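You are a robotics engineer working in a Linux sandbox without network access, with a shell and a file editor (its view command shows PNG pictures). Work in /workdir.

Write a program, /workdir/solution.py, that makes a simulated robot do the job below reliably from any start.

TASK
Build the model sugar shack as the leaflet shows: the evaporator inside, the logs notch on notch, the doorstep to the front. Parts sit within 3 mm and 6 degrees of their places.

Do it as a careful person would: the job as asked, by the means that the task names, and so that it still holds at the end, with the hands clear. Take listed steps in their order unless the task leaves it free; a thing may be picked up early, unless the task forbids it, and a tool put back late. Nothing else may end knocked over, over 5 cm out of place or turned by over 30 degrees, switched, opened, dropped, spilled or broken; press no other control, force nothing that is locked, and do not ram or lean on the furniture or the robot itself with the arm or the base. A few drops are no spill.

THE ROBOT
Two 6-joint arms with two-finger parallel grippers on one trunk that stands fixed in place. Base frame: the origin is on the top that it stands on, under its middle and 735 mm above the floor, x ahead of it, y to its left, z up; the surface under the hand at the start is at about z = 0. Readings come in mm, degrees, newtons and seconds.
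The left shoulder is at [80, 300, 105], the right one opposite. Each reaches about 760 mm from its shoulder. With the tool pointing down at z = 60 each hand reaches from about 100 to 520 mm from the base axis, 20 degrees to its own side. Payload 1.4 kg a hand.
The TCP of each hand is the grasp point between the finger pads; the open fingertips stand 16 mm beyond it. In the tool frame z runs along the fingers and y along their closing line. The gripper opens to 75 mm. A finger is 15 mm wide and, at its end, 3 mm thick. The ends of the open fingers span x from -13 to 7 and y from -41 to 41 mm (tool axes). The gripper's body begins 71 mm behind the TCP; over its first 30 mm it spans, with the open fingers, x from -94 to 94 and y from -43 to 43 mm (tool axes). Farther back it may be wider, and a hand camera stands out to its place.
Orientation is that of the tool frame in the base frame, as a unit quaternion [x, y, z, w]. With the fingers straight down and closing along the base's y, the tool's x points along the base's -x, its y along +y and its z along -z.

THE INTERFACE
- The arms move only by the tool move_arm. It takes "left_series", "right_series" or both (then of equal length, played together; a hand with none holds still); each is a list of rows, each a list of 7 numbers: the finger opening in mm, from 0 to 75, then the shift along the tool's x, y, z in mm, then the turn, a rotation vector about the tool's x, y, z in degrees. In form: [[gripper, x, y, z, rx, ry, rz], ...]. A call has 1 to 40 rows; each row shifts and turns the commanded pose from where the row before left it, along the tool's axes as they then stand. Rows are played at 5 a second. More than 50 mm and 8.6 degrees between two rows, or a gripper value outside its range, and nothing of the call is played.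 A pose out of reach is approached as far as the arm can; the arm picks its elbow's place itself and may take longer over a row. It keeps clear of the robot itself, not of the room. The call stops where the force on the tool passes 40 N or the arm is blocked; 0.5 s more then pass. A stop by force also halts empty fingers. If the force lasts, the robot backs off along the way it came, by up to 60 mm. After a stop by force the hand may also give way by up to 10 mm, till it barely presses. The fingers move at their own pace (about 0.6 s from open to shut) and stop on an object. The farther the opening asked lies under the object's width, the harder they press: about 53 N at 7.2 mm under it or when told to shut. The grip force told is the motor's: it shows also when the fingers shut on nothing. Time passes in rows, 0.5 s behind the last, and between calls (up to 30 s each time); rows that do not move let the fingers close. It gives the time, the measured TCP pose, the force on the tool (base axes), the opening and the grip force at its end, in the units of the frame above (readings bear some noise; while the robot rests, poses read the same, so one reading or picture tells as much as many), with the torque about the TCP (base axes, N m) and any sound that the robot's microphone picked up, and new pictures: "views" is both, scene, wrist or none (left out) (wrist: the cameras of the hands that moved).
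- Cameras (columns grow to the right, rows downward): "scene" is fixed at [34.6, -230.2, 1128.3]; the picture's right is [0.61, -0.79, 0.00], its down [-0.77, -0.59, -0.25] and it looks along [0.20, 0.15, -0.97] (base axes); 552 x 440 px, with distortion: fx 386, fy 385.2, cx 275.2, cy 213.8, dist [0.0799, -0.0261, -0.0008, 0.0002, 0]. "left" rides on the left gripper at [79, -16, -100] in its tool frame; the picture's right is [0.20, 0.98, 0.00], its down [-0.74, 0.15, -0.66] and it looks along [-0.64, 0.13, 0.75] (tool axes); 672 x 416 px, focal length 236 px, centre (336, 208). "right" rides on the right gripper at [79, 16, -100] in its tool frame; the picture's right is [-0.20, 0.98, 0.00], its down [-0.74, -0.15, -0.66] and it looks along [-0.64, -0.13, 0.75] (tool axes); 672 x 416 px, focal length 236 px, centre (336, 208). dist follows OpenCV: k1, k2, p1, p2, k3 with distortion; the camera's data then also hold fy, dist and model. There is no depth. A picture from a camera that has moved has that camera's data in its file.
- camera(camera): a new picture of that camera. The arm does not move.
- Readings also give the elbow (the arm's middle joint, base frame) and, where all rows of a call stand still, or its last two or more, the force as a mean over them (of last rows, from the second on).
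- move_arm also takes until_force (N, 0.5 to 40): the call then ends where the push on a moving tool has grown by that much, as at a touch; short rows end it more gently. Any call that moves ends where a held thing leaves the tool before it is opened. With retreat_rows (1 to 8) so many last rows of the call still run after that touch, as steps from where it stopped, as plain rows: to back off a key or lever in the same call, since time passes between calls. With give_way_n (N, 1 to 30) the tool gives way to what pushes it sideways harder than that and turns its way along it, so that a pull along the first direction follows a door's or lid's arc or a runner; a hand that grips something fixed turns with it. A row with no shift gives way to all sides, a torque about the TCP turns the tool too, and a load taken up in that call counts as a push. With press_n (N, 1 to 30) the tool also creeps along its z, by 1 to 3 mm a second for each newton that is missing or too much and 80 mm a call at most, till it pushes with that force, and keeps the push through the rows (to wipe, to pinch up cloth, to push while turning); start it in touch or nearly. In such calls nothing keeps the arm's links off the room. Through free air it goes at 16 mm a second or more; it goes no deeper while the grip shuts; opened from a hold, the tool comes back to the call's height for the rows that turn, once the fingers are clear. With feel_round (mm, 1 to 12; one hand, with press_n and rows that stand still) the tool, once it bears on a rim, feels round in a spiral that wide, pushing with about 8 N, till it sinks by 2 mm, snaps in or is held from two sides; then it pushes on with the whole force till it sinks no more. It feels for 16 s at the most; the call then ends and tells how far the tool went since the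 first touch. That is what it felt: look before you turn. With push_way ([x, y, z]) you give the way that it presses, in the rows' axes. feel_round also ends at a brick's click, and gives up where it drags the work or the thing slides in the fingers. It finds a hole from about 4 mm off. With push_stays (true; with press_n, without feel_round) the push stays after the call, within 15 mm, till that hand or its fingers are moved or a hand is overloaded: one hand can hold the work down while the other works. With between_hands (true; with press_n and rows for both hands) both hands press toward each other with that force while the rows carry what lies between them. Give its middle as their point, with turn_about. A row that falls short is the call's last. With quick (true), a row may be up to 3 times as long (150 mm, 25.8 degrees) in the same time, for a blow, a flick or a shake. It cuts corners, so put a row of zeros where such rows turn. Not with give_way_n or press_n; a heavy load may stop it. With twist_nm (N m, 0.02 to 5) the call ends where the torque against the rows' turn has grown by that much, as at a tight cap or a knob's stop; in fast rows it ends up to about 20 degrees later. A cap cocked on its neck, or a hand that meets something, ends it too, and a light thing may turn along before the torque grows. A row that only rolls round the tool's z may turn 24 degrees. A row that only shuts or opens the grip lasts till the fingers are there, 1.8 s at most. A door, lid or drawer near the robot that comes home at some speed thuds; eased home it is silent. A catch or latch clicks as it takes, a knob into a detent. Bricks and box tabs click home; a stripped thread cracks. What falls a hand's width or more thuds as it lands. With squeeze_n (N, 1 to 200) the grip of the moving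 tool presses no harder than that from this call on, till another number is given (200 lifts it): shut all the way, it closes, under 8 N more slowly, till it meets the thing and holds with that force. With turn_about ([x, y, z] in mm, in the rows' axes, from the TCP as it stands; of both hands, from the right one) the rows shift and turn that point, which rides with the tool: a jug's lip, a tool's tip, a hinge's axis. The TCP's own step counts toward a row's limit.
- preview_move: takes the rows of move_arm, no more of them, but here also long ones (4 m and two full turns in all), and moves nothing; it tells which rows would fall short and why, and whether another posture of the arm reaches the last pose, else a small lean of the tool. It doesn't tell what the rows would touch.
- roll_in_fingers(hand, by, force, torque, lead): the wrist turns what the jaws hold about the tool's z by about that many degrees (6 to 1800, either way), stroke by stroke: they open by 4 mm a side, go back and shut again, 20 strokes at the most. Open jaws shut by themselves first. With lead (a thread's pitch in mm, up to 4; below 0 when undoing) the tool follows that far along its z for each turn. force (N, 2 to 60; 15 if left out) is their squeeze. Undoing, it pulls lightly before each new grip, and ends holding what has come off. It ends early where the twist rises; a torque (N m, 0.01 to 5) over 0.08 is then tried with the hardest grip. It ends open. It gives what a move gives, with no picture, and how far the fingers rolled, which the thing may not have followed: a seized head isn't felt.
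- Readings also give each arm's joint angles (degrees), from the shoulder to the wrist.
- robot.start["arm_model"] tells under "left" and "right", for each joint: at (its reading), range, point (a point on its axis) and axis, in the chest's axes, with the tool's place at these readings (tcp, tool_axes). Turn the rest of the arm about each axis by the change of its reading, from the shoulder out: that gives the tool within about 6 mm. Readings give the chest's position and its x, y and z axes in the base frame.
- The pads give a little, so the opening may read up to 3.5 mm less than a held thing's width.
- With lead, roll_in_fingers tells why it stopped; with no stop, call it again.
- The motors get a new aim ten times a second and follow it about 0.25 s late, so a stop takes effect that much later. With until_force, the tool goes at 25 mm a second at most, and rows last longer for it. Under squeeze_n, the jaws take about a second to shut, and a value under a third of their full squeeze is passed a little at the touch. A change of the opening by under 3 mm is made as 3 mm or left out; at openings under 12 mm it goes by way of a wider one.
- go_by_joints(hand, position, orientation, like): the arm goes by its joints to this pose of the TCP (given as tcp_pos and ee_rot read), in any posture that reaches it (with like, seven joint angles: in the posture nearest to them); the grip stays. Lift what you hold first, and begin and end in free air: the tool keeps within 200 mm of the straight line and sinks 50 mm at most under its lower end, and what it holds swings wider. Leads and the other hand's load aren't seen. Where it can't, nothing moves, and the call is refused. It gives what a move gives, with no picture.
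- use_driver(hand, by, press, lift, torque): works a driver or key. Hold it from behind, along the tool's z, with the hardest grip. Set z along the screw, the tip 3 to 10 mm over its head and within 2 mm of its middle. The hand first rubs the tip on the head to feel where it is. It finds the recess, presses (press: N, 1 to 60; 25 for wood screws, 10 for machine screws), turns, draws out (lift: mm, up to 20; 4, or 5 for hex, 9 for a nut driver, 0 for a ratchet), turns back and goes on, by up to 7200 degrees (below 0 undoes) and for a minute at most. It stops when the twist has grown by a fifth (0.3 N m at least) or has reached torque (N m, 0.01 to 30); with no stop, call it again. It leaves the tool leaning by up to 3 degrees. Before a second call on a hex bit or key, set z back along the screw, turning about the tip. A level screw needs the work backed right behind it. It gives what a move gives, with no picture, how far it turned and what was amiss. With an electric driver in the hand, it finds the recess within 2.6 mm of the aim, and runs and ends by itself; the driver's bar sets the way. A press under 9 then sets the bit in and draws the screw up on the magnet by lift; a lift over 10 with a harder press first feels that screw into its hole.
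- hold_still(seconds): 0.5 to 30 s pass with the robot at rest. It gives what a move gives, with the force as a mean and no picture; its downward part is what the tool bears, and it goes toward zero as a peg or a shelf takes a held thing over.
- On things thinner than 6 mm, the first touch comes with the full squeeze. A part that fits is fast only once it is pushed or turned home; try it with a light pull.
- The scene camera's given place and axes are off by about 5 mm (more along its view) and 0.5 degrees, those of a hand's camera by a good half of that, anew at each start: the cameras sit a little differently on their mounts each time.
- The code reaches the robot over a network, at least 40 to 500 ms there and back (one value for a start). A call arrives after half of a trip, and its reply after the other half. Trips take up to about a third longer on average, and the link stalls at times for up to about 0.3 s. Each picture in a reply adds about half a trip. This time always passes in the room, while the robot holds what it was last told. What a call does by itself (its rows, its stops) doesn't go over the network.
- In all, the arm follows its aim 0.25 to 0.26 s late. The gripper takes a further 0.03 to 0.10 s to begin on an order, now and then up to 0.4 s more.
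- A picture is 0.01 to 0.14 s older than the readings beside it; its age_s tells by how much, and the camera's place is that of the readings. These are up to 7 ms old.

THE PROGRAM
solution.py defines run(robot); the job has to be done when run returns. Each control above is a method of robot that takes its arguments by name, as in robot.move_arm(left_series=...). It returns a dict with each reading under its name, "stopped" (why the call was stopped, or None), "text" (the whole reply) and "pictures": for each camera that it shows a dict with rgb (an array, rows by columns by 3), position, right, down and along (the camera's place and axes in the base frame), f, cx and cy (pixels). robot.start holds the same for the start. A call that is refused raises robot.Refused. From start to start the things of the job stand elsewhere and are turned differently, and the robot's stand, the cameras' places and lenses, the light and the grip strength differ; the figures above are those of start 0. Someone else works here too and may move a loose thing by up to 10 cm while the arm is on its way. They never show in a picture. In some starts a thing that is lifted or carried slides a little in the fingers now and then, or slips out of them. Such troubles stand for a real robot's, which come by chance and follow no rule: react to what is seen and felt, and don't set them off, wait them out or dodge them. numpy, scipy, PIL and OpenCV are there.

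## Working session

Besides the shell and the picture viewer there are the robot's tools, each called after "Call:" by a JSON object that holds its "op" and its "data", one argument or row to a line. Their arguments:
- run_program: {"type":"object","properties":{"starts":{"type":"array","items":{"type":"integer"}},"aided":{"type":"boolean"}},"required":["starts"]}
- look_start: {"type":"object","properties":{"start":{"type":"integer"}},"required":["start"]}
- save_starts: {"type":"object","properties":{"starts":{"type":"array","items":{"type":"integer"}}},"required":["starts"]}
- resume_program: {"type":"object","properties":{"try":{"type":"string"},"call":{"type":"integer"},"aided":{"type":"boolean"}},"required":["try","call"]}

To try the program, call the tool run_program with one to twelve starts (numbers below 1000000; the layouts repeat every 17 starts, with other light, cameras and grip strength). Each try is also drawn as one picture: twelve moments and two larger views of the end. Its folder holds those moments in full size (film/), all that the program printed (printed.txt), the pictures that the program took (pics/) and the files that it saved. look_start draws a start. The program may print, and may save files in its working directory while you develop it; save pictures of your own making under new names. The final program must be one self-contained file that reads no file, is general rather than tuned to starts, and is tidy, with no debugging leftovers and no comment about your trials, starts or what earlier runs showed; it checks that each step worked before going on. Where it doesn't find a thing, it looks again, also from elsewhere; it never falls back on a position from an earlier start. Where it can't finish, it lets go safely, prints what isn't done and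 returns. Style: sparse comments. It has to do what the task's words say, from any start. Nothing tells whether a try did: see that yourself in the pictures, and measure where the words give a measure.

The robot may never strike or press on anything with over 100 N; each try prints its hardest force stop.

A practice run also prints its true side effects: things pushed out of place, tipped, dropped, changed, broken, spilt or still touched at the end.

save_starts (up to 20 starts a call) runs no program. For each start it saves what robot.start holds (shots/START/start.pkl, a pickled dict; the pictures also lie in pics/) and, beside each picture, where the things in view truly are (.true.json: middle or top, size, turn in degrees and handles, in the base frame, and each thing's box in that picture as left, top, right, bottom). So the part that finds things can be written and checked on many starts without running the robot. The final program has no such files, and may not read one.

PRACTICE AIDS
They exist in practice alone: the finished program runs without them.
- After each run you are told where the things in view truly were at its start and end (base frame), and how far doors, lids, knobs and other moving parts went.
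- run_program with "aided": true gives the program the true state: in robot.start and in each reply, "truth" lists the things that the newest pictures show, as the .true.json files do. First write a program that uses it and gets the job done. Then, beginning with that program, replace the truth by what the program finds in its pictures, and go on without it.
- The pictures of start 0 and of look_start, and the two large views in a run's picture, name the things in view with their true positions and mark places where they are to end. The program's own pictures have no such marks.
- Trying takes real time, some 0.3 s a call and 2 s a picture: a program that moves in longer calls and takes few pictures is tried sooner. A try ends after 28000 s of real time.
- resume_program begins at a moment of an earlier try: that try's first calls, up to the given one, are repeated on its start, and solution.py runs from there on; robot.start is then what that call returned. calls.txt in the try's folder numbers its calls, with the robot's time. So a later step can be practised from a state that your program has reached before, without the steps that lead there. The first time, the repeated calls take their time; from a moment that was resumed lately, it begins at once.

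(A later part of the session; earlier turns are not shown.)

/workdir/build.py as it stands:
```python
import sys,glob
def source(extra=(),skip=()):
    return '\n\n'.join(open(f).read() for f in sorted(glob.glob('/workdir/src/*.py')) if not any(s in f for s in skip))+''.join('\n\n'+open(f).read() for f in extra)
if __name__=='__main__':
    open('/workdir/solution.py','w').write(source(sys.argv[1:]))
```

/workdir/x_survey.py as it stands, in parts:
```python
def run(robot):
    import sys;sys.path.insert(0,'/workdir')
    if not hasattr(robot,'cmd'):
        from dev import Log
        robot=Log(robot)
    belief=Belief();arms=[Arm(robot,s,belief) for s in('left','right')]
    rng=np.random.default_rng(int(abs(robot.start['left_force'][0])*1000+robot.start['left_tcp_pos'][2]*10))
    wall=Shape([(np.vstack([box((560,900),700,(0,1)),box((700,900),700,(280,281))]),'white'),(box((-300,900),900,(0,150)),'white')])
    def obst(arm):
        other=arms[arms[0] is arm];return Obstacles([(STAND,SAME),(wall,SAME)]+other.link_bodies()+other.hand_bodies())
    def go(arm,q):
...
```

Call:
{"op": "run_program", "data": {
  "starts": [0,1,2,3,4,5,6,7,8],
  "aided": true
}}

```text
start 0: the program ran to its end; ended at 90 s after 42 calls; force stops 0; side effects: none; picture: runs/008_start0/film.png
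truly, at the start (base frame, mm): model base middle [340.0, 75.0, 15.0], turned -1.0 degrees; short log middle [295.0, 372.0, 9.0], turned -8.0 degrees; short log middle [504.0, 378.0, 9.0], turned 0.0 degrees; long log middle [177.0, 240.0, 9.0], turned -96.0 degrees; long log middle [304.0, 263.0, 9.0], turned 99.0 degrees; short log middle [327.0, 424.0, 9.0], turned 5.0 degrees; short log middle [468.0, 413.0, 9.0], turned 1.0 degrees; long log middle [353.0, 251.0, 9.0], turned -91.0 degrees; long log middle [419.0, 262.0, 9.0], turned -85.0 degrees; short log middle [268.0, 489.0, 9.0], turned 1.0 degrees; short log middle [511.0, 493.0, 9.0], turned 8.0 degrees; long log middle [461.0, 248.0, 9.0], turned -90.0 degrees; long log middle [503.0, 225.0, 9.0], turned -90.0 degrees; gable middle [489.0, -298.0, 24.0], turned -165.0 degrees; gable middle [484.0, -405.0, 24.0], turned 77.0 degrees; red roof middle [410.0, -110.0, 33.0], turned -5.0 degrees
truly, at the end (base frame, mm): model base middle [340.0, 75.0, 15.0], turned -1.0 degrees; short log middle [295.0, 372.0, 9.0], turned -8.0 degrees; short log middle [504.0, 378.0, 9.0], turned 0.0 degrees; long log middle [177.0, 240.0, 9.0], turned -96.0 degrees; long log middle [304.0, 263.0, 9.0], turned 99.0 degrees; short log middle [327.0, 424.0, 9.0], turned 5.0 degrees; short log middle [468.0, 413.0, 9.0], turned 1.0 degrees; long log middle [353.0, 251.0, 9.0], turned -91.0 degrees; long log middle [419.0, 262.0, 9.0], turned -85.0 degrees; short log middle [268.0, 489.0, 9.0], turned 1.0 degrees; short log middle [511.0, 493.0, 9.0], turned 8.0 degrees; long log middle [461.0, 248.0, 9.0], turned -90.0 degrees; long log middle [503.0, 225.0, 9.0], turned -90.0 degrees; gable middle [489.0, -298.0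, 24.0], turned -165.0 degrees; gable middle [484.0, -405.0, 24.0], turned 77.0 degrees; red roof middle [410.0, -110.0, 33.0], turned -5.0 degrees
right 1063 [-10.  13.  84.  62. 140. -67.] 68.0 0.93 0.819 <function Robot.__getattr__.<locals>.call at 0x7fe6749d3c40>
right 1063 [ -9.   3.  81.  79. 122. -79.] 43.0 0.88 0.727 <function Robot.__getattr__.<locals>.call at 0x7fe6749d3c40>
right 1063 [  37.   14.   81.   65.  124. -109.] 80.0 0.79 0.601 <function Robot.__getattr__.<locals>.call at 0x7fe6749d3c40>
right 1063 [ 56.  25.  59.  81. 119. -82.] 76.0 0.7 0.492 <function Robot.__getattr__.<locals>.call at 0x7fe6749d3c40>
right 1063 [ 67.   9.  62.  79. 112. -96.] 53.0 0.65 0.46 <function Robot.__getattr__.<locals>.call at 0x7fe6749d3c40>
right 1063 [ 103.   -5.   90.   81.  105. -107.] 46.0 0.59 0.41 <function Robot.__getattr__.<locals>.call at 0x7fe6749d3c40>
right 1063 [  67.  -20.   94.   77.  133. -103.] 39.0 0.54 0.403 <function Robot.__getattr__.<locals>.call at 0x7fe6749d3c40>
right 1063 [-17.  -6.  98.  82. 124. -99.] 38.0 0.51 0.371 <function Robot.__getattr__.<locals>.call at 0x7fe6749d3c40>
right 1063 [ 40. -30. 116.  73.  73. 110.] 39.0 0.48 0.354 <function Robot.__getattr__.<locals>.call at 0x7fe6749d3c40>
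left 1120 [30. 11. 78. 71. 48. 56.] 29.0 0.45 0.331 <function Robot.__getattr__.<locals>.call at 0x7fe6749d3c40>
left 1120 [22. 19. 77. 63. 47. 62.] 20.0 0.44 0.326 <function Robot.__getattr__.<locals>.call at 0x7fe6749d3c40>
left 1120 [-53.   9.  85.  75.  53.  95.] 80.0 0.34 0.188 <function Robot.__getattr__.<locals>.call at 0x7fe6749d3c40>
left 1120 [-59.  -6.  79.  80.  57.  83.] 65.0 0.27 0.136 <function Robot.__getattr__.<locals>.call at 0x7fe6749d3c40>
left 1120 [-65.   9.  64.  80.  61.  65.] 57.0 0.22 0.057 <function Robot.__getattr__.<locals>.call at 0x7fe6749d3c40>
left 1120 [-99. -26.  98.  73.  85. 110.] 49.0 0.16 0.031 <function Robot.__getattr__.<locals>.call at 0x7fe6749d3c40>
left 1120 [-24. -26. 117.  73.  52.  93.] 44.0 0.13 0.02 <function Robot.__getattr__.<locals>.call at 0x7fe6749d3c40>
left 1120 [-28.  -8. 108.  56.  39. 111.] 26.0 0.09 0.02 <function Robot.__getattr__.<locals>.call at 0x7fe6749d3c40>
left 1120 [ -28.   -2.   93.   80.  125. -108.] 32.0 0.05 0.006 <function Robot.__getattr__.<locals>.call at 0x7fe6749d3c40>

start 1: the program ran to its end; ended at 86 s after 42 calls; force stops 0; side effects: none; picture: runs/008_start1/film.png
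truly, at the start (base frame, mm): model base middle [396.0, 126.0, 15.0], turned -84.0 degrees; short log middle [310.0, 476.0, 9.0], turned -6.0 degrees; short log middle [491.0, 465.0, 9.0], turned -2.0 degrees; long log middle [203.0, 253.0, 9.0], turned -50.0 degrees; long log middle [319.0, 348.0, 9.0], turned -84.0 degrees; short log middle [297.0, 520.0, 9.0], turned 3.0 degrees; short log middle [522.0, 518.0, 9.0], turned -8.0 degrees; long log middle [372.0, 359.0, 9.0], turned -91.0 degrees; long log middle [425.0, 336.0, 9.0], turned -89.0 degrees; short log middle [225.0, 568.0, 9.0], turned 6.0 degrees; short log middle [429.0, 567.0, 9.0], turned 5.0 degrees; long log middle [461.0, 348.0, 9.0], turned -90.0 degrees; long log middle [512.0, 364.0, 9.0], turned -95.0 degrees; gable middle [200.0, -298.0, 24.0], turned 118.0 degrees; gable middle [620.0, -255.0, 24.0], turned -7.0 degrees; red roof middle [464.0, -102.0, 33.0], turned -87.0 degrees
truly, at the end (base frame, mm): model base middle [396.0, 126.0, 15.0], turned -84.0 degrees; short log middle [310.0, 476.0, 9.0], turned -6.0 degrees; short log middle [491.0, 465.0, 9.0], turned -2.0 degrees; long log middle [203.0, 253.0, 9.0], turned -50.0 degrees; long log middle [319.0, 348.0, 9.0], turned -84.0 degrees; short log middle [297.0, 520.0, 9.0], turned 3.0 degrees; short log middle [522.0, 518.0, 9.0], turned -8.0 degrees; long log middle [372.0, 359.0, 9.0], turned -91.0 degrees; long log middle [425.0, 336.0, 9.0], turned -89.0 degrees; short log middle [225.0, 568.0, 9.0], turned 6.0 degrees; short log middle [429.0, 567.0, 9.0], turned 5.0 degrees; long log middle [461.0, 348.0, 9.0], turned -90.0 degrees; long log middle [512.0, 364.0, 9.0], turned -95.0 degrees; gable middle [200.0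, -298.0, 24.0], turned 118.0 degrees; gable middle [620.0, -255.0, 24.0], turned -7.0 degrees; red roof middle [464.0, -102.0, 33.0], turned -87.0 degrees
right 1042 [-23.  29.  58.  75. 121. -80.] 70.0 0.91 0.857 <function Robot.__getattr__.<locals>.call at 0x7fa36e003c40>
right 1042 [-39.  -0.  92.  61. 114. -83.] 47.0 0.84 0.729 <function Robot.__getattr__.<locals>.call at 0x7fa36e003c40>
right 1042 [  35.  -22.  110.   63.  121. -108.] 83.0 0.79 0.564 <function Robot.__getattr__.<locals>.call at 0x7fa36e003c40>
right 1042 [ 65.  10.  88.  69. 132. -78.] 77.0 0.69 0.486 <function Robot.__getattr__.<locals>.call at 0x7fa36e003c40>
right 1042 [ 73.  -3.  88.  73. 120. -43.] 59.0 0.63 0.404 <function Robot.__getattr__.<locals>.call at 0x7fa36e003c40>
right 1042 [  22.   -5.   85.   81.  129. -108.] 58.0 0.56 0.312 <function Robot.__getattr__.<locals>.call at 0x7fa36e003c40>
right 1042 [  87.   -7.   81.   81.  105. -109.] 45.0 0.53 0.293 <function Robot.__getattr__.<locals>.call at 0x7fa36e003c40>
right 1042 [  32.  -24.  108.   74.  133. -102.] 35.0 0.48 0.293 <function Robot.__getattr__.<locals>.call at 0x7fa36e003c40>
right 1042 [102. -16. 104.  77. 100. -89.] 30.0 0.45 0.282 <function Robot.__getattr__.<locals>.call at 0x7fa36e003c40>
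left 1096 [17.  8. 78. 66. 63. 97.] 19.0 0.44 0.276 <function Robot.__getattr__.<locals>.call at 0x7fa36e003c40>
left 1096 [19.  1. 86. 71. 48. 60.] 17.0 0.42 0.27 <function Robot.__getattr__.<locals>.call at 0x7fa36e003c40>
left 1096 [-52.   7.  83.  81.  50.  67.] 80.0 0.33 0.18 <function Robot.__getattr__.<locals>.call at 0x7fa36e003c40>
left 1096 [-47.   7.  73.  72.  71.  59.] 64.0 0.26 0.07 <function Robot.__getattr__.<locals>.call at 0x7fa36e003c40>
left 1096 [-58.  -4.  80.  79.  69.  44.] 49.0 0.21 0.046 <function Robot.__getattr__.<locals>.call at 0x7fa36e003c40>
left 1096 [-35.  13.  85.  78.  48.  91.] 50.0 0.15 0.031 <function Robot.__getattr__.<locals>.call at 0x7fa36e003c40>
left 1096 [ -19.  -24.  119.   77.  126. -100.] 41.0 0.1 0.011 <function Robot.__getattr__.<locals>.call at 0x7fa36e003c40>
left 1096 [  19.  -16.  101.   79.  108. -101.] 23.0 0.09 0.011 <function Robot.__getattr__.<locals>.call at 0x7fa36e003c40>
left 1096 [ 67. -22. 110.  68.  70.  70.] 27.0 0.05 0.008 <function Robot.__getattr__.<locals>.call at 0x7fa36e003c40>

start 2: the program ran to its end; ended at 91 s after 40 calls; force stops 0; side effects: none; picture: runs/008_start2/film.png
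truly, at the start (base frame, mm): model base middle [379.0, 136.0, 15.0], turned 90.0 degrees; short log middle [251.0, 457.0, 9.0], turned -6.0 degrees; short log middle [460.0, 465.0, 9.0], turned 0.0 degrees; long log middle [198.0, 348.0, 9.0], turned -72.0 degrees; long log middle [274.0, 339.0, 9.0], turned -106.0 degrees; short log middle [293.0, 514.0, 9.0], turned -13.0 degrees; short log middle [501.0, 518.0, 9.0], turned 11.0 degrees; long log middle [353.0, 364.0, 9.0], turned -86.0 degrees; long log middle [404.0, 366.0, 9.0], turned -87.0 degrees; short log middle [325.0, 593.0, 9.0], turned 13.0 degrees; short log middle [510.0, 579.0, 9.0], turned -18.0 degrees; long log middle [449.0, 346.0, 9.0], turned -84.0 degrees; long log middle [501.0, 349.0, 9.0], turned -88.0 degrees; gable middle [449.0, -260.0, 24.0], turned 83.0 degrees; gable middle [301.0, -305.0, 24.0], turned 134.0 degrees; red roof middle [452.0, -103.0, 33.0], turned 97.0 degrees
truly, at the end (base frame, mm): model base middle [379.0, 136.0, 15.0], turned 90.0 degrees; short log middle [251.0, 457.0, 9.0], turned -6.0 degrees; short log middle [460.0, 465.0, 9.0], turned 0.0 degrees; long log middle [198.0, 348.0, 9.0], turned -72.0 degrees; long log middle [274.0, 339.0, 9.0], turned -106.0 degrees; short log middle [293.0, 514.0, 9.0], turned -13.0 degrees; short log middle [501.0, 518.0, 9.0], turned 11.0 degrees; long log middle [353.0, 364.0, 9.0], turned -86.0 degrees; long log middle [404.0, 366.0, 9.0], turned -87.0 degrees; short log middle [325.0, 593.0, 9.0], turned 13.0 degrees; short log middle [510.0, 579.0, 9.0], turned -18.0 degrees; long log middle [449.0, 346.0, 9.0], turned -84.0 degrees; long log middle [501.0, 349.0, 9.0], turned -88.0 degrees; gable middle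 [449.0, -260.0, 24.0], turned 83.0 degrees; gable middle [301.0, -305.0, 24.0], turned 134.0 degrees; red roof middle [452.0, -103.0, 33.0], turned 97.0 degrees
right 1184 [ -21.   -0.   93.   52.  117. -102.] 77.0 0.91 0.859 <function Robot.__getattr__.<locals>.call at 0x7fe9337c7c40>
right 1184 [ -16.  -18.   94.   77.  107. -105.] 43.0 0.88 0.763 <function Robot.__getattr__.<locals>.call at 0x7fe9337c7c40>
right 1184 [  29.    3.   90.   61.  114. -111.] 84.0 0.78 0.643 <function Robot.__getattr__.<locals>.call at 0x7fe9337c7c40>
right 1184 [ 47.   6.  71.  72. 110. -87.] 73.0 0.69 0.518 <function Robot.__getattr__.<locals>.call at 0x7fe9337c7c40>
right 1184 [ 48. -16.  89.  79. 109. -73.] 58.0 0.63 0.499 <function Robot.__getattr__.<locals>.call at 0x7fe9337c7c40>
right 1184 [ 27. -16. 108.  71.  60. 110.] 67.0 0.54 0.434 <function Robot.__getattr__.<locals>.call at 0x7fe9337c7c40>
right 1184 [-20. -19. 111.  77.  51. 107.] 36.0 0.53 0.424 <function Robot.__getattr__.<locals>.call at 0x7fe9337c7c40>
right 1184 [ -1. -16. 112.  76. 133. -83.] 42.0 0.48 0.408 <function Robot.__getattr__.<locals>.call at 0x7fe9337c7c40>
right 1184 [ 33.   6.  96.  69. 137. -74.] 25.0 0.46 0.408 <function Robot.__getattr__.<locals>.call at 0x7fe9337c7c40>
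left 1087 [-1.  2. 84. 75. 54. 68.] 24.0 0.41 0.354 <function Robot.__getattr__.<locals>.call at 0x7fe9337c7c40>
left 1087 [18. -1. 89. 67. 56. 80.] 18.0 0.4 0.35 <function Robot.__getattr__.<locals>.call at 0x7fe9337c7c40>
left 1087 [-32.  11.  72.  71.  70.  91.] 78.0 0.3 0.224 <function Robot.__getattr__.<locals>.call at 0x7fe9337c7c40>
left 1087 [-37.   7.  78.  68.  83.  61.] 62.0 0.23 0.111 <function Robot.__getattr__.<locals>.call at 0x7fe9337c7c40>
left 1087 [-13. -11. 109.  71. 123. -97.] 65.0 0.15 0.073 <function Robot.__getattr__.<locals>.call at 0x7fe9337c7c40>
left 1087 [-33. -12. 103.  79. 125. -98.] 37.0 0.11 0.053 <function Robot.__getattr__.<locals>.call at 0x7fe9337c7c40>
left 1087 [  41.    2.   99.   76.  135. -105.] 40.0 0.09 0.032 <function Robot.__getattr__.<locals>.call at 0x7fe9337c7c40>
left 1087 [ 41. -12. 101.  76. 118. -78.] 25.0 0.06 0.023 <function Robot.__getattr__.<locals>.call at 0x7fe9337c7c40>

start 3: the program ran to its end; ended at 93 s after 44 calls; force stops 0; side effects: none; picture: runs/008_start3/film.png
truly, at the start (base frame, mm): model base middle [363.0, 77.0, 15.0], turned -7.0 degrees; short log middle [183.0, 370.0, 9.0], turned 14.0 degrees; short log middle [398.0, 404.0, 9.0], turned 1.0 degrees; long log middle [176.0, 252.0, 9.0], turned -100.0 degrees; long log middle [266.0, 309.0, 9.0], turned -88.0 degrees; short log middle [258.0, 454.0, 9.0], turned -14.0 degrees; short log middle [448.0, 469.0, 9.0], turned -8.0 degrees; long log middle [310.0, 299.0, 9.0], turned -93.0 degrees; long log middle [375.0, 291.0, 9.0], turned -89.0 degrees; short log middle [202.0, 527.0, 9.0], turned 15.0 degrees; short log middle [483.0, 536.0, 9.0], turned 23.0 degrees; long log middle [424.0, 301.0, 9.0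], turned -92.0 degrees; long log middle [469.0, 295.0, 9.0], turned -91.0 degrees; gable middle [249.0, -335.0, 24.0], turned -37.0 degrees; gable middle [27.0, -157.0, 24.0], turned 129.0 degrees; red roof middle [367.0, -120.0, 33.0], turned -90.0 degrees
truly, at the end (base frame, mm): model base middle [363.0, 77.0, 15.0], turned -7.0 degrees; short log middle [183.0, 370.0, 9.0], turned 14.0 degrees; short log middle [398.0, 404.0, 9.0], turned 1.0 degrees; long log middle [176.0, 252.0, 9.0], turned -100.0 degrees; long log middle [266.0, 309.0, 9.0], turned -88.0 degrees; short log middle [258.0, 454.0, 9.0], turned -14.0 degrees; short log middle [448.0, 469.0, 9.0], turned -8.0 degrees; long log middle [310.0, 299.0, 9.0], turned -93.0 degrees; long log middle [375.0, 291.0, 9.0], turned -89.0 degrees; short log middle [202.0, 527.0, 9.0], turned 15.0 degrees; short log middle [483.0, 536.0, 9.0], turned 23.0 degrees; long log middle [424.0, 301.0, 9.0], turned -92.0 degrees; long log middle [469.0, 295.0, 9.0], turned -91.0 degrees; gable middle [249.0, -335.0, 24.0], turned -37.0 degrees; gable middle [27.0, -157.0, 24.0], turned 129.0 degrees; red roof middle [367.0, -120.0, 33.0], turned -90.0 degrees
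right 1039 [-26.  26.  53.  76. 130. -59.] 71.0 0.92 0.775 <function Robot.__getattr__.<locals>.call at 0x7f92b22cbc40>
right 1039 [-20.  -4.  96.  54. 116. -99.] 53.0 0.87 0.698 <function Robot.__getattr__.<locals>.call at 0x7f92b22cbc40>
right 1039 [  57.    7.   90.   77.  129. -101.] 86.0 0.78 0.536 <function Robot.__getattr__.<locals>.call at 0x7f92b22cbc40>
right 1039 [  46.    7.   93.   69.  142. -100.] 65.0 0.73 0.459 <function Robot.__getattr__.<locals>.call at 0x7f92b22cbc40>
right 1039 [ 91. -10. 111.  67. 131. -90.] 65.0 0.65 0.39 <function Robot.__getattr__.<locals>.call at 0x7f92b22cbc40>
right 1039 [ 96. -18.  96.  78. 106. -78.] 53.0 0.58 0.315 <function Robot.__getattr__.<locals>.call at 0x7f92b22cbc40>
right 1039 [  32.   31.   50.   77.  121. -104.] 46.0 0.51 0.315 <function Robot.__getattr__.<locals>.call at 0x7f92b22cbc40>
right 1039 [ 49.   9.  58.  77. 114. -63.] 34.0 0.5 0.307 <function Robot.__getattr__.<locals>.call at 0x7f92b22cbc40>
right 1039 [   2.  -22.   96.   78.  124. -105.] 32.0 0.48 0.28 <function Robot.__getattr__.<locals>.call at 0x7f92b22cbc40>
right 1039 [-31. -10.  95.  81. 127. -83.] 24.0 0.42 0.258 <function Robot.__getattr__.<locals>.call at 0x7f92b22cbc40>
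right 1039 [  97.  -22.   94.   77.   81. -107.] 22.0 0.4 0.249 <function Robot.__getattr__.<locals>.call at 0x7f92b22cbc40>
left 1158 [23. 16. 73. 75. 48. 51.] 19.0 0.39 0.249 <function Robot.__getattr__.<locals>.call at 0x7f92b22cbc40>
left 1158 [19.  3. 94. 59. 60. 87.] 18.0 0.38 0.237 <function Robot.__getattr__.<locals>.call at 0x7f92b22cbc40>
left 1158 [-28.   0.  81.  72.  88. 103.] 72.0 0.3 0.143 <function Robot.__getattr__.<locals>.call at 0x7f92b22cbc40>
left 1158 [-56.  10.  65.  81.  74.  57.] 63.0 0.22 0.045 <function Robot.__getattr__.<locals>.call at 0x7f92b22cbc40>
left 1158 [-41.  14.  81.  60.  53. 101.] 53.0 0.15 0.039 <function Robot.__getattr__.<locals>.call at 0x7f92b22cbc40>
left 1158 [-63. -15.  92.  77.  67.  42.] 46.0 0.1 0.032 <function Robot.__getattr__.<locals>.call at 0x7f92b22cbc40>
left 1158 [-56.  -9.  92.  81.  39.  96.] 28.0 0.09 0.025 <function Robot.__getattr__.<locals>.call at 0x7f92b22cbc40>
left 1158 [-107.  -17.   87.   78.   69.   97.] 26.0 0.06 0.006 <function Robot.__getattr__.<locals>.call at 0x7f92b22cbc40>

start 4: the program ran to its end; ended at 83 s after 40 calls; force stops 0; side effects: none; picture: runs/008_start4/film.png
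truly, at the start (base frame, mm): model base middle [245.0, -76.0, 15.0], turned 46.0 degrees; short log middle [304.0, 273.0, 9.0], turned 2.0 degrees; short log middle [572.0, 269.0, 9.0], turned -1.0 degrees; long log middle [215.0, 170.0, 9.0], turned -60.0 degrees; long log middle [321.0, 163.0, 9.0], turned -91.0 degrees; short log middle [302.0, 322.0, 9.0], turned -6.0 degrees; short log middle [432.0, 261.0, 9.0], turned 4.0 degrees; long log middle [363.0, 148.0, 9.0], turned -90.0 degrees; long log middle [411.0, 143.0, 9.0], turned -95.0 degrees; short log middle [448.0, 322.0, 9.0], turned 4.0 degrees; short log middle [373.0, 379.0, 9.0], turned 2.0 degrees; long log middle [467.0, 138.0, 9.0], turned -92.0 degrees; long log middle [515.0, 156.0, 9.0], turned -91.0 degrees; gable middle [533.0, -485.0, 24.0], turned 78.0 degrees; gable middle [357.0, -449.0, 24.0], turned -4.0 degrees; red roof middle [449.0, -303.0, 33.0], turned -89.0 degrees
truly, at the end (base frame, mm): model base middle [245.0, -76.0, 15.0], turned 46.0 degrees; short log middle [304.0, 273.0, 9.0], turned 2.0 degrees; short log middle [572.0, 269.0, 9.0], turned -1.0 degrees; long log middle [215.0, 170.0, 9.0], turned -60.0 degrees; long log middle [321.0, 163.0, 9.0], turned -91.0 degrees; short log middle [302.0, 322.0, 9.0], turned -6.0 degrees; short log middle [432.0, 261.0, 9.0], turned 4.0 degrees; long log middle [363.0, 148.0, 9.0], turned -90.0 degrees; long log middle [411.0, 143.0, 9.0], turned -95.0 degrees; short log middle [448.0, 322.0, 9.0], turned 4.0 degrees; short log middle [373.0, 379.0, 9.0], turned 2.0 degrees; long log middle [467.0, 138.0, 9.0], turned -92.0 degrees; long log middle [515.0, 156.0, 9.0], turned -91.0 degrees; gable middle [533.0, -485.0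, 24.0], turned 78.0 degrees; gable middle [357.0, -449.0, 24.0], turned -4.0 degrees; red roof middle [449.0, -303.0, 33.0], turned -89.0 degrees
right 1118 [-22.   9.  74.  77. 140. -46.] 70.0 0.93 0.765 <function Robot.__getattr__.<locals>.call at 0x7f3e9fd03c40>
right 1118 [ -26.   -2.   87.   72.  106. -108.] 53.0 0.88 0.667 <function Robot.__getattr__.<locals>.call at 0x7f3e9fd03c40>
right 1118 [  34.   16.   79.   71.  119. -107.] 86.0 0.79 0.536 <function Robot.__getattr__.<locals>.call at 0x7f3e9fd03c40>
right 1118 [ 33.  12.  73.  81.  92. -95.] 70.0 0.7 0.431 <function Robot.__getattr__.<locals>.call at 0x7f3e9fd03c40>
right 1118 [ 70.   4.  74.  72. 118. -63.] 58.0 0.64 0.35 <function Robot.__getattr__.<locals>.call at 0x7f3e9fd03c40>
right 1118 [ 24.  -5.  99.  70. 131. -95.] 53.0 0.59 0.319 <function Robot.__getattr__.<locals>.call at 0x7f3e9fd03c40>
right 1118 [ 41. -36. 109.  69. 115. -63.] 46.0 0.55 0.316 <function Robot.__getattr__.<locals>.call at 0x7f3e9fd03c40>
right 1118 [ 75.   6.  73.  81. 113. -40.] 35.0 0.53 0.303 <function Robot.__getattr__.<locals>.call at 0x7f3e9fd03c40>
right 1118 [ 11. -23. 116.  76. 137. -77.] 29.0 0.48 0.291 <function Robot.__getattr__.<locals>.call at 0x7f3e9fd03c40>
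left 1069 [-19.  -9. 109.  77.  43.  51.] 23.0 0.43 0.249 <function Robot.__getattr__.<locals>.call at 0x7f3e9fd03c40>
left 1069 [14. -4. 91. 61. 54. 90.] 16.0 0.42 0.249 <function Robot.__getattr__.<locals>.call at 0x7f3e9fd03c40>
left 1069 [-46.   4.  76.  72.  64.  94.] 78.0 0.31 0.184 <function Robot.__getattr__.<locals>.call at 0x7f3e9fd03c40>
left 1069 [-60.  11.  66.  77.  57.  50.] 65.0 0.23 0.109 <function Robot.__getattr__.<locals>.call at 0x7f3e9fd03c40>
left 1069 [-45.  26.  51.  79.  53. 100.] 53.0 0.2 0.078 <function Robot.__getattr__.<locals>.call at 0x7f3e9fd03c40>
left 1069 [-71. -19. 102.  78.  79.  30.] 47.0 0.16 0.034 <function Robot.__getattr__.<locals>.call at 0x7f3e9fd03c40>
left 1069 [-18.  28.  53.  73.  62. 100.] 34.0 0.12 0.028 <function Robot.__getattr__.<locals>.call at 0x7f3e9fd03c40>
left 1069 [ -39.   10.   88.   82.  125. -105.] 34.0 0.08 0.01 <function Robot.__getattr__.<locals>.call at 0x7f3e9fd03c40>

start 5: the program ran to its end; ended at 97 s after 44 calls; force stops 0; side effects: none; picture: runs/008_start5/film.png
truly, at the start (base frame, mm): model base middle [165.0, -37.0, 15.0], turned -88.0 degrees; short log middle [261.0, 343.0, 9.0], turned 4.0 degrees; short log middle [468.0, 361.0, 9.0], turned -6.0 degrees; long log middle [212.0, 228.0, 9.0], turned -82.0 degrees; long log middle [277.0, 174.0, 9.0], turned -78.0 degrees; short log middle [313.0, 384.0, 9.0], turned 3.0 degrees; short log middle [455.0, 414.0, 9.0], turned -10.0 degrees; long log middle [357.0, 249.0, 9.0], turned -80.0 degrees; long log middle [412.0, 248.0, 9.0], turned -90.0 degrees; short log middle [275.0, 445.0, 9.0], turned -23.0 degrees; short log middle [461.0, 466.0, 9.0], turned 1.0 degrees; long log middle [469.0, 244.0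, 9.0], turned -88.0 degrees; long log middle [516.0, 237.0, 9.0], turned -91.0 degrees; gable middle [654.0, -373.0, 24.0], turned -122.0 degrees; gable middle [132.0, -308.0, 24.0], turned 177.0 degrees; red roof middle [395.0, 40.0, 33.0], turned -79.0 degrees
truly, at the end (base frame, mm): model base middle [165.0, -37.0, 15.0], turned -88.0 degrees; short log middle [261.0, 343.0, 9.0], turned 4.0 degrees; short log middle [468.0, 361.0, 9.0], turned -6.0 degrees; long log middle [212.0, 228.0, 9.0], turned -82.0 degrees; long log middle [277.0, 174.0, 9.0], turned -78.0 degrees; short log middle [313.0, 384.0, 9.0], turned 3.0 degrees; short log middle [455.0, 414.0, 9.0], turned -10.0 degrees; long log middle [357.0, 249.0, 9.0], turned -80.0 degrees; long log middle [412.0, 248.0, 9.0], turned -90.0 degrees; short log middle [275.0, 445.0, 9.0], turned -23.0 degrees; short log middle [461.0, 466.0, 9.0], turned 1.0 degrees; long log middle [469.0, 244.0, 9.0], turned -88.0 degrees; long log middle [516.0, 237.0, 9.0], turned -91.0 degrees; gable middle [654.0, -373.0, 24.0], turned -122.0 degrees; gable middle [132.0, -308.0, 24.0], turned 177.0 degrees; red roof middle [395.0, 40.0, 33.0], turned -79.0 degrees
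right 1105 [-30.  13.  66.  71. 118. -88.] 74.0 0.92 0.792 <function Robot.__getattr__.<locals>.call at 0x7f82e1703c40>
right 1105 [-26.   0.  89.  64. 114. -97.] 45.0 0.87 0.751 <function Robot.__getattr__.<locals>.call at 0x7f82e1703c40>
right 1105 [  35.   -3.   94.   76.  120. -103.] 87.0 0.77 0.592 <function Robot.__getattr__.<locals>.call at 0x7f82e1703c40>
right 1105 [  66.  -20.  104.   76.  111. -109.] 75.0 0.69 0.507 <function Robot.__getattr__.<locals>.call at 0x7f82e1703c40>
right 1105 [  49.   10.   90.   72.  140. -112.] 63.0 0.61 0.453 <function Robot.__getattr__.<locals>.call at 0x7f82e1703c40>
right 1105 [ 102.  -22.  106.   82.  106. -109.] 57.0 0.55 0.386 <function Robot.__getattr__.<locals>.call at 0x7f82e1703c40>
right 1105 [ 89. -11.  92.  76. 114. -69.] 36.0 0.52 0.357 <function Robot.__getattr__.<locals>.call at 0x7f82e1703c40>
right 1105 [  59.  -18.  100.   74.  131. -101.] 28.0 0.5 0.352 <function Robot.__getattr__.<locals>.call at 0x7f82e1703c40>
right 1105 [ 17. -18. 109.  76. 138. -78.] 26.0 0.46 0.341 <function Robot.__getattr__.<locals>.call at 0x7f82e1703c40>
right 1105 [-13.  -7. 105.  77.  41. 106.] 33.0 0.44 0.334 <function Robot.__getattr__.<locals>.call at 0x7f82e1703c40>
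left 1210 [10. -3. 85. 69. 56. 79.] 20.0 0.42 0.298 <function Robot.__getattr__.<locals>.call at 0x7f82e1703c40>
left 1210 [12. 15. 81. 62. 44. 68.] 17.0 0.4 0.291 <function Robot.__getattr__.<locals>.call at 0x7f82e1703c40>
left 1210 [-42.  -2.  85.  77.  69.  70.] 78.0 0.33 0.151 <function Robot.__getattr__.<locals>.call at 0x7f82e1703c40>
left 1210 [-70.  16.  69.  81.  54.  57.] 63.0 0.25 0.083 <function Robot.__getattr__.<locals>.call at 0x7f82e1703c40>
left 1210 [-61.   3.  89.  74.  46.  96.] 52.0 0.19 0.059 <function Robot.__getattr__.<locals>.call at 0x7f82e1703c40>
left 1210 [-73.   6.  80.  67.  53.  46.] 40.0 0.16 0.018 <function Robot.__getattr__.<locals>.call at 0x7f82e1703c40>
left 1210 [-18.  19.  78.  71.  54. 103.] 39.0 0.11 0.017 <function Robot.__getattr__.<locals>.call at 0x7f82e1703c40>
left 1210 [-99. -15.  93.  81.  75.  62.] 31.0 0.08 0.012 <function Robot.__getattr__.<locals>.call at 0x7f82e1703c40>
left 1210 [ 64. -26. 104.  81.  61.  38.] 31.0 0.03 0.002 <function Robot.__getattr__.<locals>.call at 0x7f82e1703c40>

start 6: the program ran to its end; ended at 108 s after 44 calls; force stops 0; side effects: none; picture: runs/008_start6/film.png
truly, at the start (base frame, mm): model base middle [375.0, 58.0, 15.0], turned 4.0 degrees; short log middle [266.0, 410.0, 9.0], turned -3.0 degrees; short log middle [534.0, 414.0, 9.0], turned 11.0 degrees; long log middle [229.0, 306.0, 9.0], turned -72.0 degrees; long log middle [297.0, 287.0, 9.0], turned -95.0 degrees; short log middle [280.0, 471.0, 9.0], turned 2.0 degrees; short log middle [408.0, 426.0, 9.0], turned 4.0 degrees; long log middle [341.0, 265.0, 9.0], turned -92.0 degrees; long log middle [395.0, 305.0, 9.0], turned -94.0 degrees; short log middle [232.0, 538.0, 9.0],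 turned -15.0 degrees; short log middle [427.0, 515.0, 9.0], turned -25.0 degrees; long log middle [458.0, 296.0, 9.0], turned -78.0 degrees; long log middle [510.0, 298.0, 9.0], turned -90.0 degrees; gable middle [524.0, -382.0, 24.0], turned -69.0 degrees; red roof middle [441.0, -120.0, 33.0], turned -86.0 degrees; white cupola middle [176.0, 75.0, 15.0], turned 65.0 degrees
truly, at the end (base frame, mm): model base middle [375.0, 58.0, 15.0], turned 4.0 degrees; short log middle [266.0, 410.0, 9.0], turned -3.0 degrees; short log middle [534.0, 414.0, 9.0], turned 11.0 degrees; long log middle [229.0, 306.0, 9.0], turned -72.0 degrees; long log middle [297.0, 287.0, 9.0], turned -95.0 degrees; short log middle [280.0, 471.0, 9.0], turned 2.0 degrees; short log middle [408.0, 426.0, 9.0], turned 4.0 degrees; long log middle [341.0, 265.0, 9.0], turned -92.0 degrees; long log middle [395.0, 305.0, 9.0], turned -94.0 degrees; short log middle [232.0, 538.0, 9.0], turned -15.0 degrees; short log middle [427.0, 515.0, 9.0], turned -25.0 degrees; long log middle [458.0, 296.0, 9.0], turned -78.0 degrees; long log middle [510.0, 298.0, 9.0], turned -90.0 degrees; gable middle [236.0, -373.0, 24.0], turned -107.0 degrees; gable middle [524.0, -382.0, 24.0], turned -69.0 degrees; red roof middle [441.0, -120.0, 33.0], turned -86.0 degrees
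right 1139 [-36.  14.  66.  73. 116. -74.] 77.0 0.92 0.761 <function Robot.__getattr__.<locals>.call at 0x7f2eb11abc40>
right 1139 [-18.  15.  67.  78. 116. -68.] 46.0 0.85 0.7 <function Robot.__getattr__.<locals>.call at 0x7f2eb11abc40>
right 1139 [  40.   15.   74.   75.  122. -108.] 78.0 0.78 0.536 <function Robot.__getattr__.<locals>.call at 0x7f2eb11abc40>
right 1139 [  62.  -30.  124.   78.  134. -111.] 76.0 0.69 0.413 <function Robot.__getattr__.<locals>.call at 0x7f2eb11abc40>
right 1139 [ 98. -36. 109.  77. 116. -83.] 60.0 0.62 0.356 <function Robot.__getattr__.<locals>.call at 0x7f2eb11abc40>
right 1139 [  37.   -3.   92.   80.  136. -100.] 54.0 0.57 0.303 <function Robot.__getattr__.<locals>.call at 0x7f2eb11abc40>
right 1139 [ 64.   5.  74.  80. 115. -45.] 42.0 0.54 0.274 <function Robot.__getattr__.<locals>.call at 0x7f2eb11abc40>
right 1139 [-53. -23. 102.  72. 122. -75.] 40.0 0.48 0.17 <function Robot.__getattr__.<locals>.call at 0x7f2eb11abc40>
right 1139 [  6. -15. 119.  72.  38.  99.] 33.0 0.44 0.156 <function Robot.__getattr__.<locals>.call at 0x7f2eb11abc40>
right 1139 [-47. -23. 116.  79.  44. 104.] 24.0 0.42 0.154 <function Robot.__getattr__.<locals>.call at 0x7f2eb11abc40>
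left 1085 [33. 19. 71. 76. 49. 55.] 21.0 0.4 0.154 <function Robot.__getattr__.<locals>.call at 0x7f2eb11abc40>
left 1085 [13. 15. 71. 80. 37. 44.] 16.0 0.4 0.154 <function Robot.__getattr__.<locals>.call at 0x7f2eb11abc40>
left 1085 [-21.  -0.  83.  81.  76.  41.] 72.0 0.31 0.118 <function Robot.__getattr__.<locals>.call at 0x7f2eb11abc40>
left 1085 [-56.   5.  72.  82.  62.  38.] 61.0 0.24 0.045 <function Robot.__getattr__.<locals>.call at 0x7f2eb11abc40>
left 1085 [-53.  -4. 100.  80.  42.  90.] 55.0 0.15 0.041 <function Robot.__getattr__.<locals>.call at 0x7f2eb11abc40>
left 1085 [-110.  -22.  104.   81.   69.   93.] 42.0 0.11 0.035 <function Robot.__getattr__.<locals>.call at 0x7f2eb11abc40>
left 1085 [-84.  10.  72.  74.  48. 108.] 32.0 0.08 0.028 <function Robot.__getattr__.<locals>.call at 0x7f2eb11abc40>
left 1085 [-28.  17.  86.  64.  39. 110.] 26.0 0.06 0.028 <function Robot.__getattr__.<locals>.call at 0x7f2eb11abc40>
left 1085 [ -44.  -19.  101.   81.  102. -111.] 32.0 0.03 0.003 <function Robot.__getattr__.<locals>.call at 0x7f2eb11abc40>

start 7: the program ran to its end; ended at 89 s after 46 calls; force stops 0; side effects: none; picture: runs/008_start7/film.png
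truly, at the start (base frame, mm): model base middle [304.0, 21.0, 15.0], turned -33.0 degrees; short log middle [204.0, 368.0, 9.0], turned 4.0 degrees; short log middle [536.0, 373.0, 9.0], turned 8.0 degrees; long log middle [194.0, 260.0, 9.0], turned -109.0 degrees; long log middle [283.0, 237.0, 9.0], turned -84.0 degrees; short log middle [334.0, 393.0, 9.0], turned 6.0 degrees; short log middle [469.0, 423.0, 9.0], turned 1.0 degrees; long log middle [366.0, 251.0, 9.0], turned -81.0 degrees; long log middle [422.0, 263.0, 9.0], turned -93.0 degrees; short log middle [271.0, 471.0, 9.0], turned -146.0 degrees; short log middle [409.0, 515.0, 9.0], turned -153.0 degrees; long log middle [467.0, 255.0, 9.0], turned -94.0 degrees; long log middle [526.0, 209.0, 9.0], turned -87.0 degrees; gable middle [422.0, -433.0, 24.0], turned 65.0 degrees; gable middle [657.0, -413.0, 24.0], turned 38.0 degrees; red roof middle [454.0, -214.0, 33.0], turned -103.0 degrees
truly, at the end (base frame, mm): model base middle [304.0, 21.0, 15.0], turned -33.0 degrees; short log middle [204.0, 368.0, 9.0], turned 4.0 degrees; short log middle [536.0, 373.0, 9.0], turned 8.0 degrees; long log middle [194.0, 260.0, 9.0], turned -109.0 degrees; long log middle [283.0, 237.0, 9.0], turned -84.0 degrees; short log middle [334.0, 393.0, 9.0], turned 6.0 degrees; short log middle [469.0, 423.0, 9.0], turned 1.0 degrees; long log middle [366.0, 251.0, 9.0], turned -81.0 degrees; long log middle [422.0, 263.0, 9.0], turned -93.0 degrees; short log middle [271.0, 471.0, 9.0], turned -146.0 degrees; short log middle [409.0, 515.0, 9.0], turned -153.0 degrees; long log middle [467.0, 255.0, 9.0], turned -94.0 degrees; long log middle [526.0, 209.0, 9.0], turned -87.0 degrees; gable middle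 [422.0, -433.0, 24.0], turned 65.0 degrees; gable middle [657.0, -413.0, 24.0], turned 38.0 degrees; red roof middle [454.0, -214.0, 33.0], turned -103.0 degrees
right 1148 [-36.  -1.  81.  63. 111. -80.] 76.0 0.92 0.774 <function Robot.__getattr__.<locals>.call at 0x7f7002b03c40>
right 1148 [ -28.    0.   85.   54.   98. -106.] 44.0 0.87 0.738 <function Robot.__getattr__.<locals>.call at 0x7f7002b03c40>
right 1148 [  28.   -5.  104.   64.  118. -108.] 80.0 0.79 0.58 <function Robot.__getattr__.<locals>.call at 0x7f7002b03c40>
right 1148 [ 31.  -9.  94.  77.  93. -67.] 71.0 0.71 0.474 <function Robot.__getattr__.<locals>.call at 0x7f7002b03c40>
right 1148 [ 56.   1.  86.  75. 107. -68.] 55.0 0.64 0.446 <function Robot.__getattr__.<locals>.call at 0x7f7002b03c40>
right 1148 [  33.    8.   79.   78.  131. -103.] 55.0 0.61 0.397 <function Robot.__getattr__.<locals>.call at 0x7f7002b03c40>
right 1148 [  2.  -2.  99.  70. 125. -99.] 40.0 0.55 0.375 <function Robot.__getattr__.<locals>.call at 0x7f7002b03c40>
right 1148 [ 71.  -3.  81.  58. 128. -65.] 37.0 0.53 0.323 <function Robot.__getattr__.<locals>.call at 0x7f7002b03c40>
right 1148 [103.  -6.  84.  56. 113. -97.] 32.0 0.49 0.32 <function Robot.__getattr__.<locals>.call at 0x7f7002b03c40>
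right 1148 [ 57. -17.  88.  76. 118. -91.] 25.0 0.47 0.311 <function Robot.__getattr__.<locals>.call at 0x7f7002b03c40>
right 1148 [ -28.  -29.  108.   70.  114. -103.] 28.0 0.43 0.308 <function Robot.__getattr__.<locals>.call at 0x7f7002b03c40>
left 1177 [29. 15. 66. 77. 69. 77.] 21.0 0.42 0.263 <function Robot.__getattr__.<locals>.call at 0x7f7002b03c40>
left 1177 [25. 21. 72. 66. 56. 83.] 18.0 0.41 0.263 <function Robot.__getattr__.<locals>.call at 0x7f7002b03c40>
left 1177 [-19.   8.  64.  82.  89.  95.] 76.0 0.32 0.155 <function Robot.__getattr__.<locals>.call at 0x7f7002b03c40>
left 1177 [-47.  10.  69.  80.  85.  59.] 65.0 0.25 0.052 <function Robot.__getattr__.<locals>.call at 0x7f7002b03c40>
left 1177 [ -17.    9.   86.   82.  124. -104.] 67.0 0.16 0.024 <function Robot.__getattr__.<locals>.call at 0x7f7002b03c40>
left 1177 [ 16.  -6.  92.  79. 121. -93.] 47.0 0.14 0.012 <function Robot.__getattr__.<locals>.call at 0x7f7002b03c40>
left 1177 [ 26.  -2.  95.  62. 110. -91.] 30.0 0.1 0.012 <function Robot.__getattr__.<locals>.call at 0x7f7002b03c40>
left 1177 [-38. -27. 106.  76. 121. -87.] 28.0 0.07 0.007 <function Robot.__getattr__.<locals>.call at 0x7f7002b03c40>
left 1177 [-17. -23. 116.  67.  49.  98.] 29.0 0.05 0.002 <function Robot.__getattr__.<locals>.call at 0x7f7002b03c40>

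start 8: the program ran to its end; ended at 89 s after 42 calls; force stops 0; side effects: none; picture: runs/008_start8/film.png
truly, at the start (base frame, mm): model base middle [260.0, 20.0, 15.0], turned 107.0 degrees; short log middle [328.0, 364.0, 9.0], turned 179.0 degrees; short log middle [458.0, 375.0, 9.0], turned 6.0 degrees; long log middle [197.0, 246.0, 9.0], turned -125.0 degrees; long log middle [275.0, 248.0, 9.0], turned -93.0 degrees; short log middle [265.0, 412.0, 9.0], turned -1.0 degrees; short log middle [450.0, 429.0, 9.0], turned -1.0 degrees; long log middle [378.0, 256.0, 9.0], turned -90.0 degrees; long log middle [424.0, 246.0, 9.0], turned -92.0 degrees; short log middle [308.0, 482.0, 9.0], turned 35.0 degrees; short log middle [430.0, 492.0, 9.0], turned 1.0 degrees; long log middle [472.0, 241.0, 9.0], turned -91.0 degrees; long log middle [518.0, 238.0, 9.0], turned -93.0 degrees; gable middle [576.0, -327.0, 24.0], turned 166.0 degrees; gable middle [376.0, -417.0, 24.0], turned -39.0 degrees; red roof middle [460.0, -197.0, 33.0], turned -98.0 degrees
truly, at the end (base frame, mm): model base middle [260.0, 20.0, 15.0], turned 107.0 degrees; short log middle [328.0, 364.0, 9.0], turned 179.0 degrees; short log middle [458.0, 375.0, 9.0], turned 6.0 degrees; long log middle [197.0, 246.0, 9.0], turned -125.0 degrees; long log middle [275.0, 248.0, 9.0], turned -93.0 degrees; short log middle [265.0, 412.0, 9.0], turned -1.0 degrees; short log middle [450.0, 429.0, 9.0], turned -1.0 degrees; long log middle [378.0, 256.0, 9.0], turned -90.0 degrees; long log middle [424.0, 246.0, 9.0], turned -92.0 degrees; short log middle [308.0, 482.0, 9.0], turned 35.0 degrees; short log middle [430.0, 492.0, 9.0], turned 1.0 degrees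; long log middle [472.0, 241.0, 9.0], turned -91.0 degrees; long log middle [518.0, 238.0, 9.0], turned -93.0 degrees; gable middle [576.0, -327.0, 24.0], turned 166.0 degrees; gable middle [376.0, -417.0, 24.0], turned -39.0 degrees; red roof middle [460.0, -197.0, 33.0], turned -98.0 degrees
right 1072 [-28.   6.  79.  72. 122. -50.] 67.0 0.93 0.78 <function Robot.__getattr__.<locals>.call at 0x7f8689897c40>
right 1072 [ -17.    1.   94.   60.  117. -107.] 52.0 0.88 0.691 <function Robot.__getattr__.<locals>.call at 0x7f8689897c40>
right 1072 [ 54.   4.  85.  75. 125. -97.] 86.0 0.8 0.547 <function Robot.__getattr__.<locals>.call at 0x7f8689897c40>
right 1072 [ 92. -23. 103.  79. 108. -98.] 72.0 0.69 0.459 <function Robot.__getattr__.<locals>.call at 0x7f8689897c40>
right 1072 [ 44. -15. 117.  68. 143. -97.] 68.0 0.61 0.373 <function Robot.__getattr__.<locals>.call at 0x7f8689897c40>
right 1072 [  85.   -5.   98.   79.  129. -101.] 47.0 0.57 0.346 <function Robot.__getattr__.<locals>.call at 0x7f8689897c40>
right 1072 [113. -27. 101.  79. 115. -73.] 42.0 0.54 0.311 <function Robot.__getattr__.<locals>.call at 0x7f8689897c40>
right 1072 [   8.   -5.   87.   82.  126. -107.] 41.0 0.49 0.278 <function Robot.__getattr__.<locals>.call at 0x7f8689897c40>
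right 1072 [ 10.  10.  86.  80.  55. 111.] 40.0 0.45 0.269 <function Robot.__getattr__.<locals>.call at 0x7f8689897c40>
right 1072 [-63. -12. 101.  82. 112. -94.] 23.0 0.4 0.252 <function Robot.__getattr__.<locals>.call at 0x7f8689897c40>
left 1099 [18.  0. 80. 79. 39. 37.] 17.0 0.39 0.252 <function Robot.__getattr__.<locals>.call at 0x7f8689897c40>
left 1099 [28.  7. 76. 79. 40. 34.] 16.0 0.39 0.252 <function Robot.__getattr__.<locals>.call at 0x7f8689897c40>
left 1099 [  19.  -11.  111.   74.  127. -105.] 89.0 0.29 0.14 <function Robot.__getattr__.<locals>.call at 0x7f8689897c40>
left 1099 [  4.  10.  88.  80. 130. -89.] 69.0 0.21 0.068 <function Robot.__getattr__.<locals>.call at 0x7f8689897c40>
left 1099 [   1.  -18.  112.   81.  144. -100.] 49.0 0.16 0.011 <function Robot.__getattr__.<locals>.call at 0x7f8689897c40>
left 1099 [ 21. -25.  95.  79. 111. -80.] 45.0 0.12 0.003 <function Robot.__getattr__.<locals>.call at 0x7f8689897c40>
left 1099 [ -29.  -14.  111.   78.  136. -108.] 34.0 0.07 0.003 <function Robot.__getattr__.<locals>.call at 0x7f8689897c40>
left 1099 [  9. -34. 115.  80. 111. -99.] 22.0 0.05 0.0 <function Robot.__getattr__.<locals>.call at 0x7f8689897c40>
```

```bash
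cd /workdir && sed -i "/if hasattr(robot,'cmd'): print/d; s/if not hasattr(robot,'cmd'):/if type(robot).__name__!='Mock':/" x_survey.py && python3 build.py x_survey.py && ls runs/008_start0 runs/008_start0/pics | head -20
```

```text
runs/008_start0:
calls.txt
film
film.png
pics
printed.txt
solution.py

runs/008_start0/pics:
000_left.json
000_left.png
000_right.json
000_right.png
000_scene.json
000_scene.png
006_right.json
006_right.png
009_right.json
009_right.png
011_right.json
```

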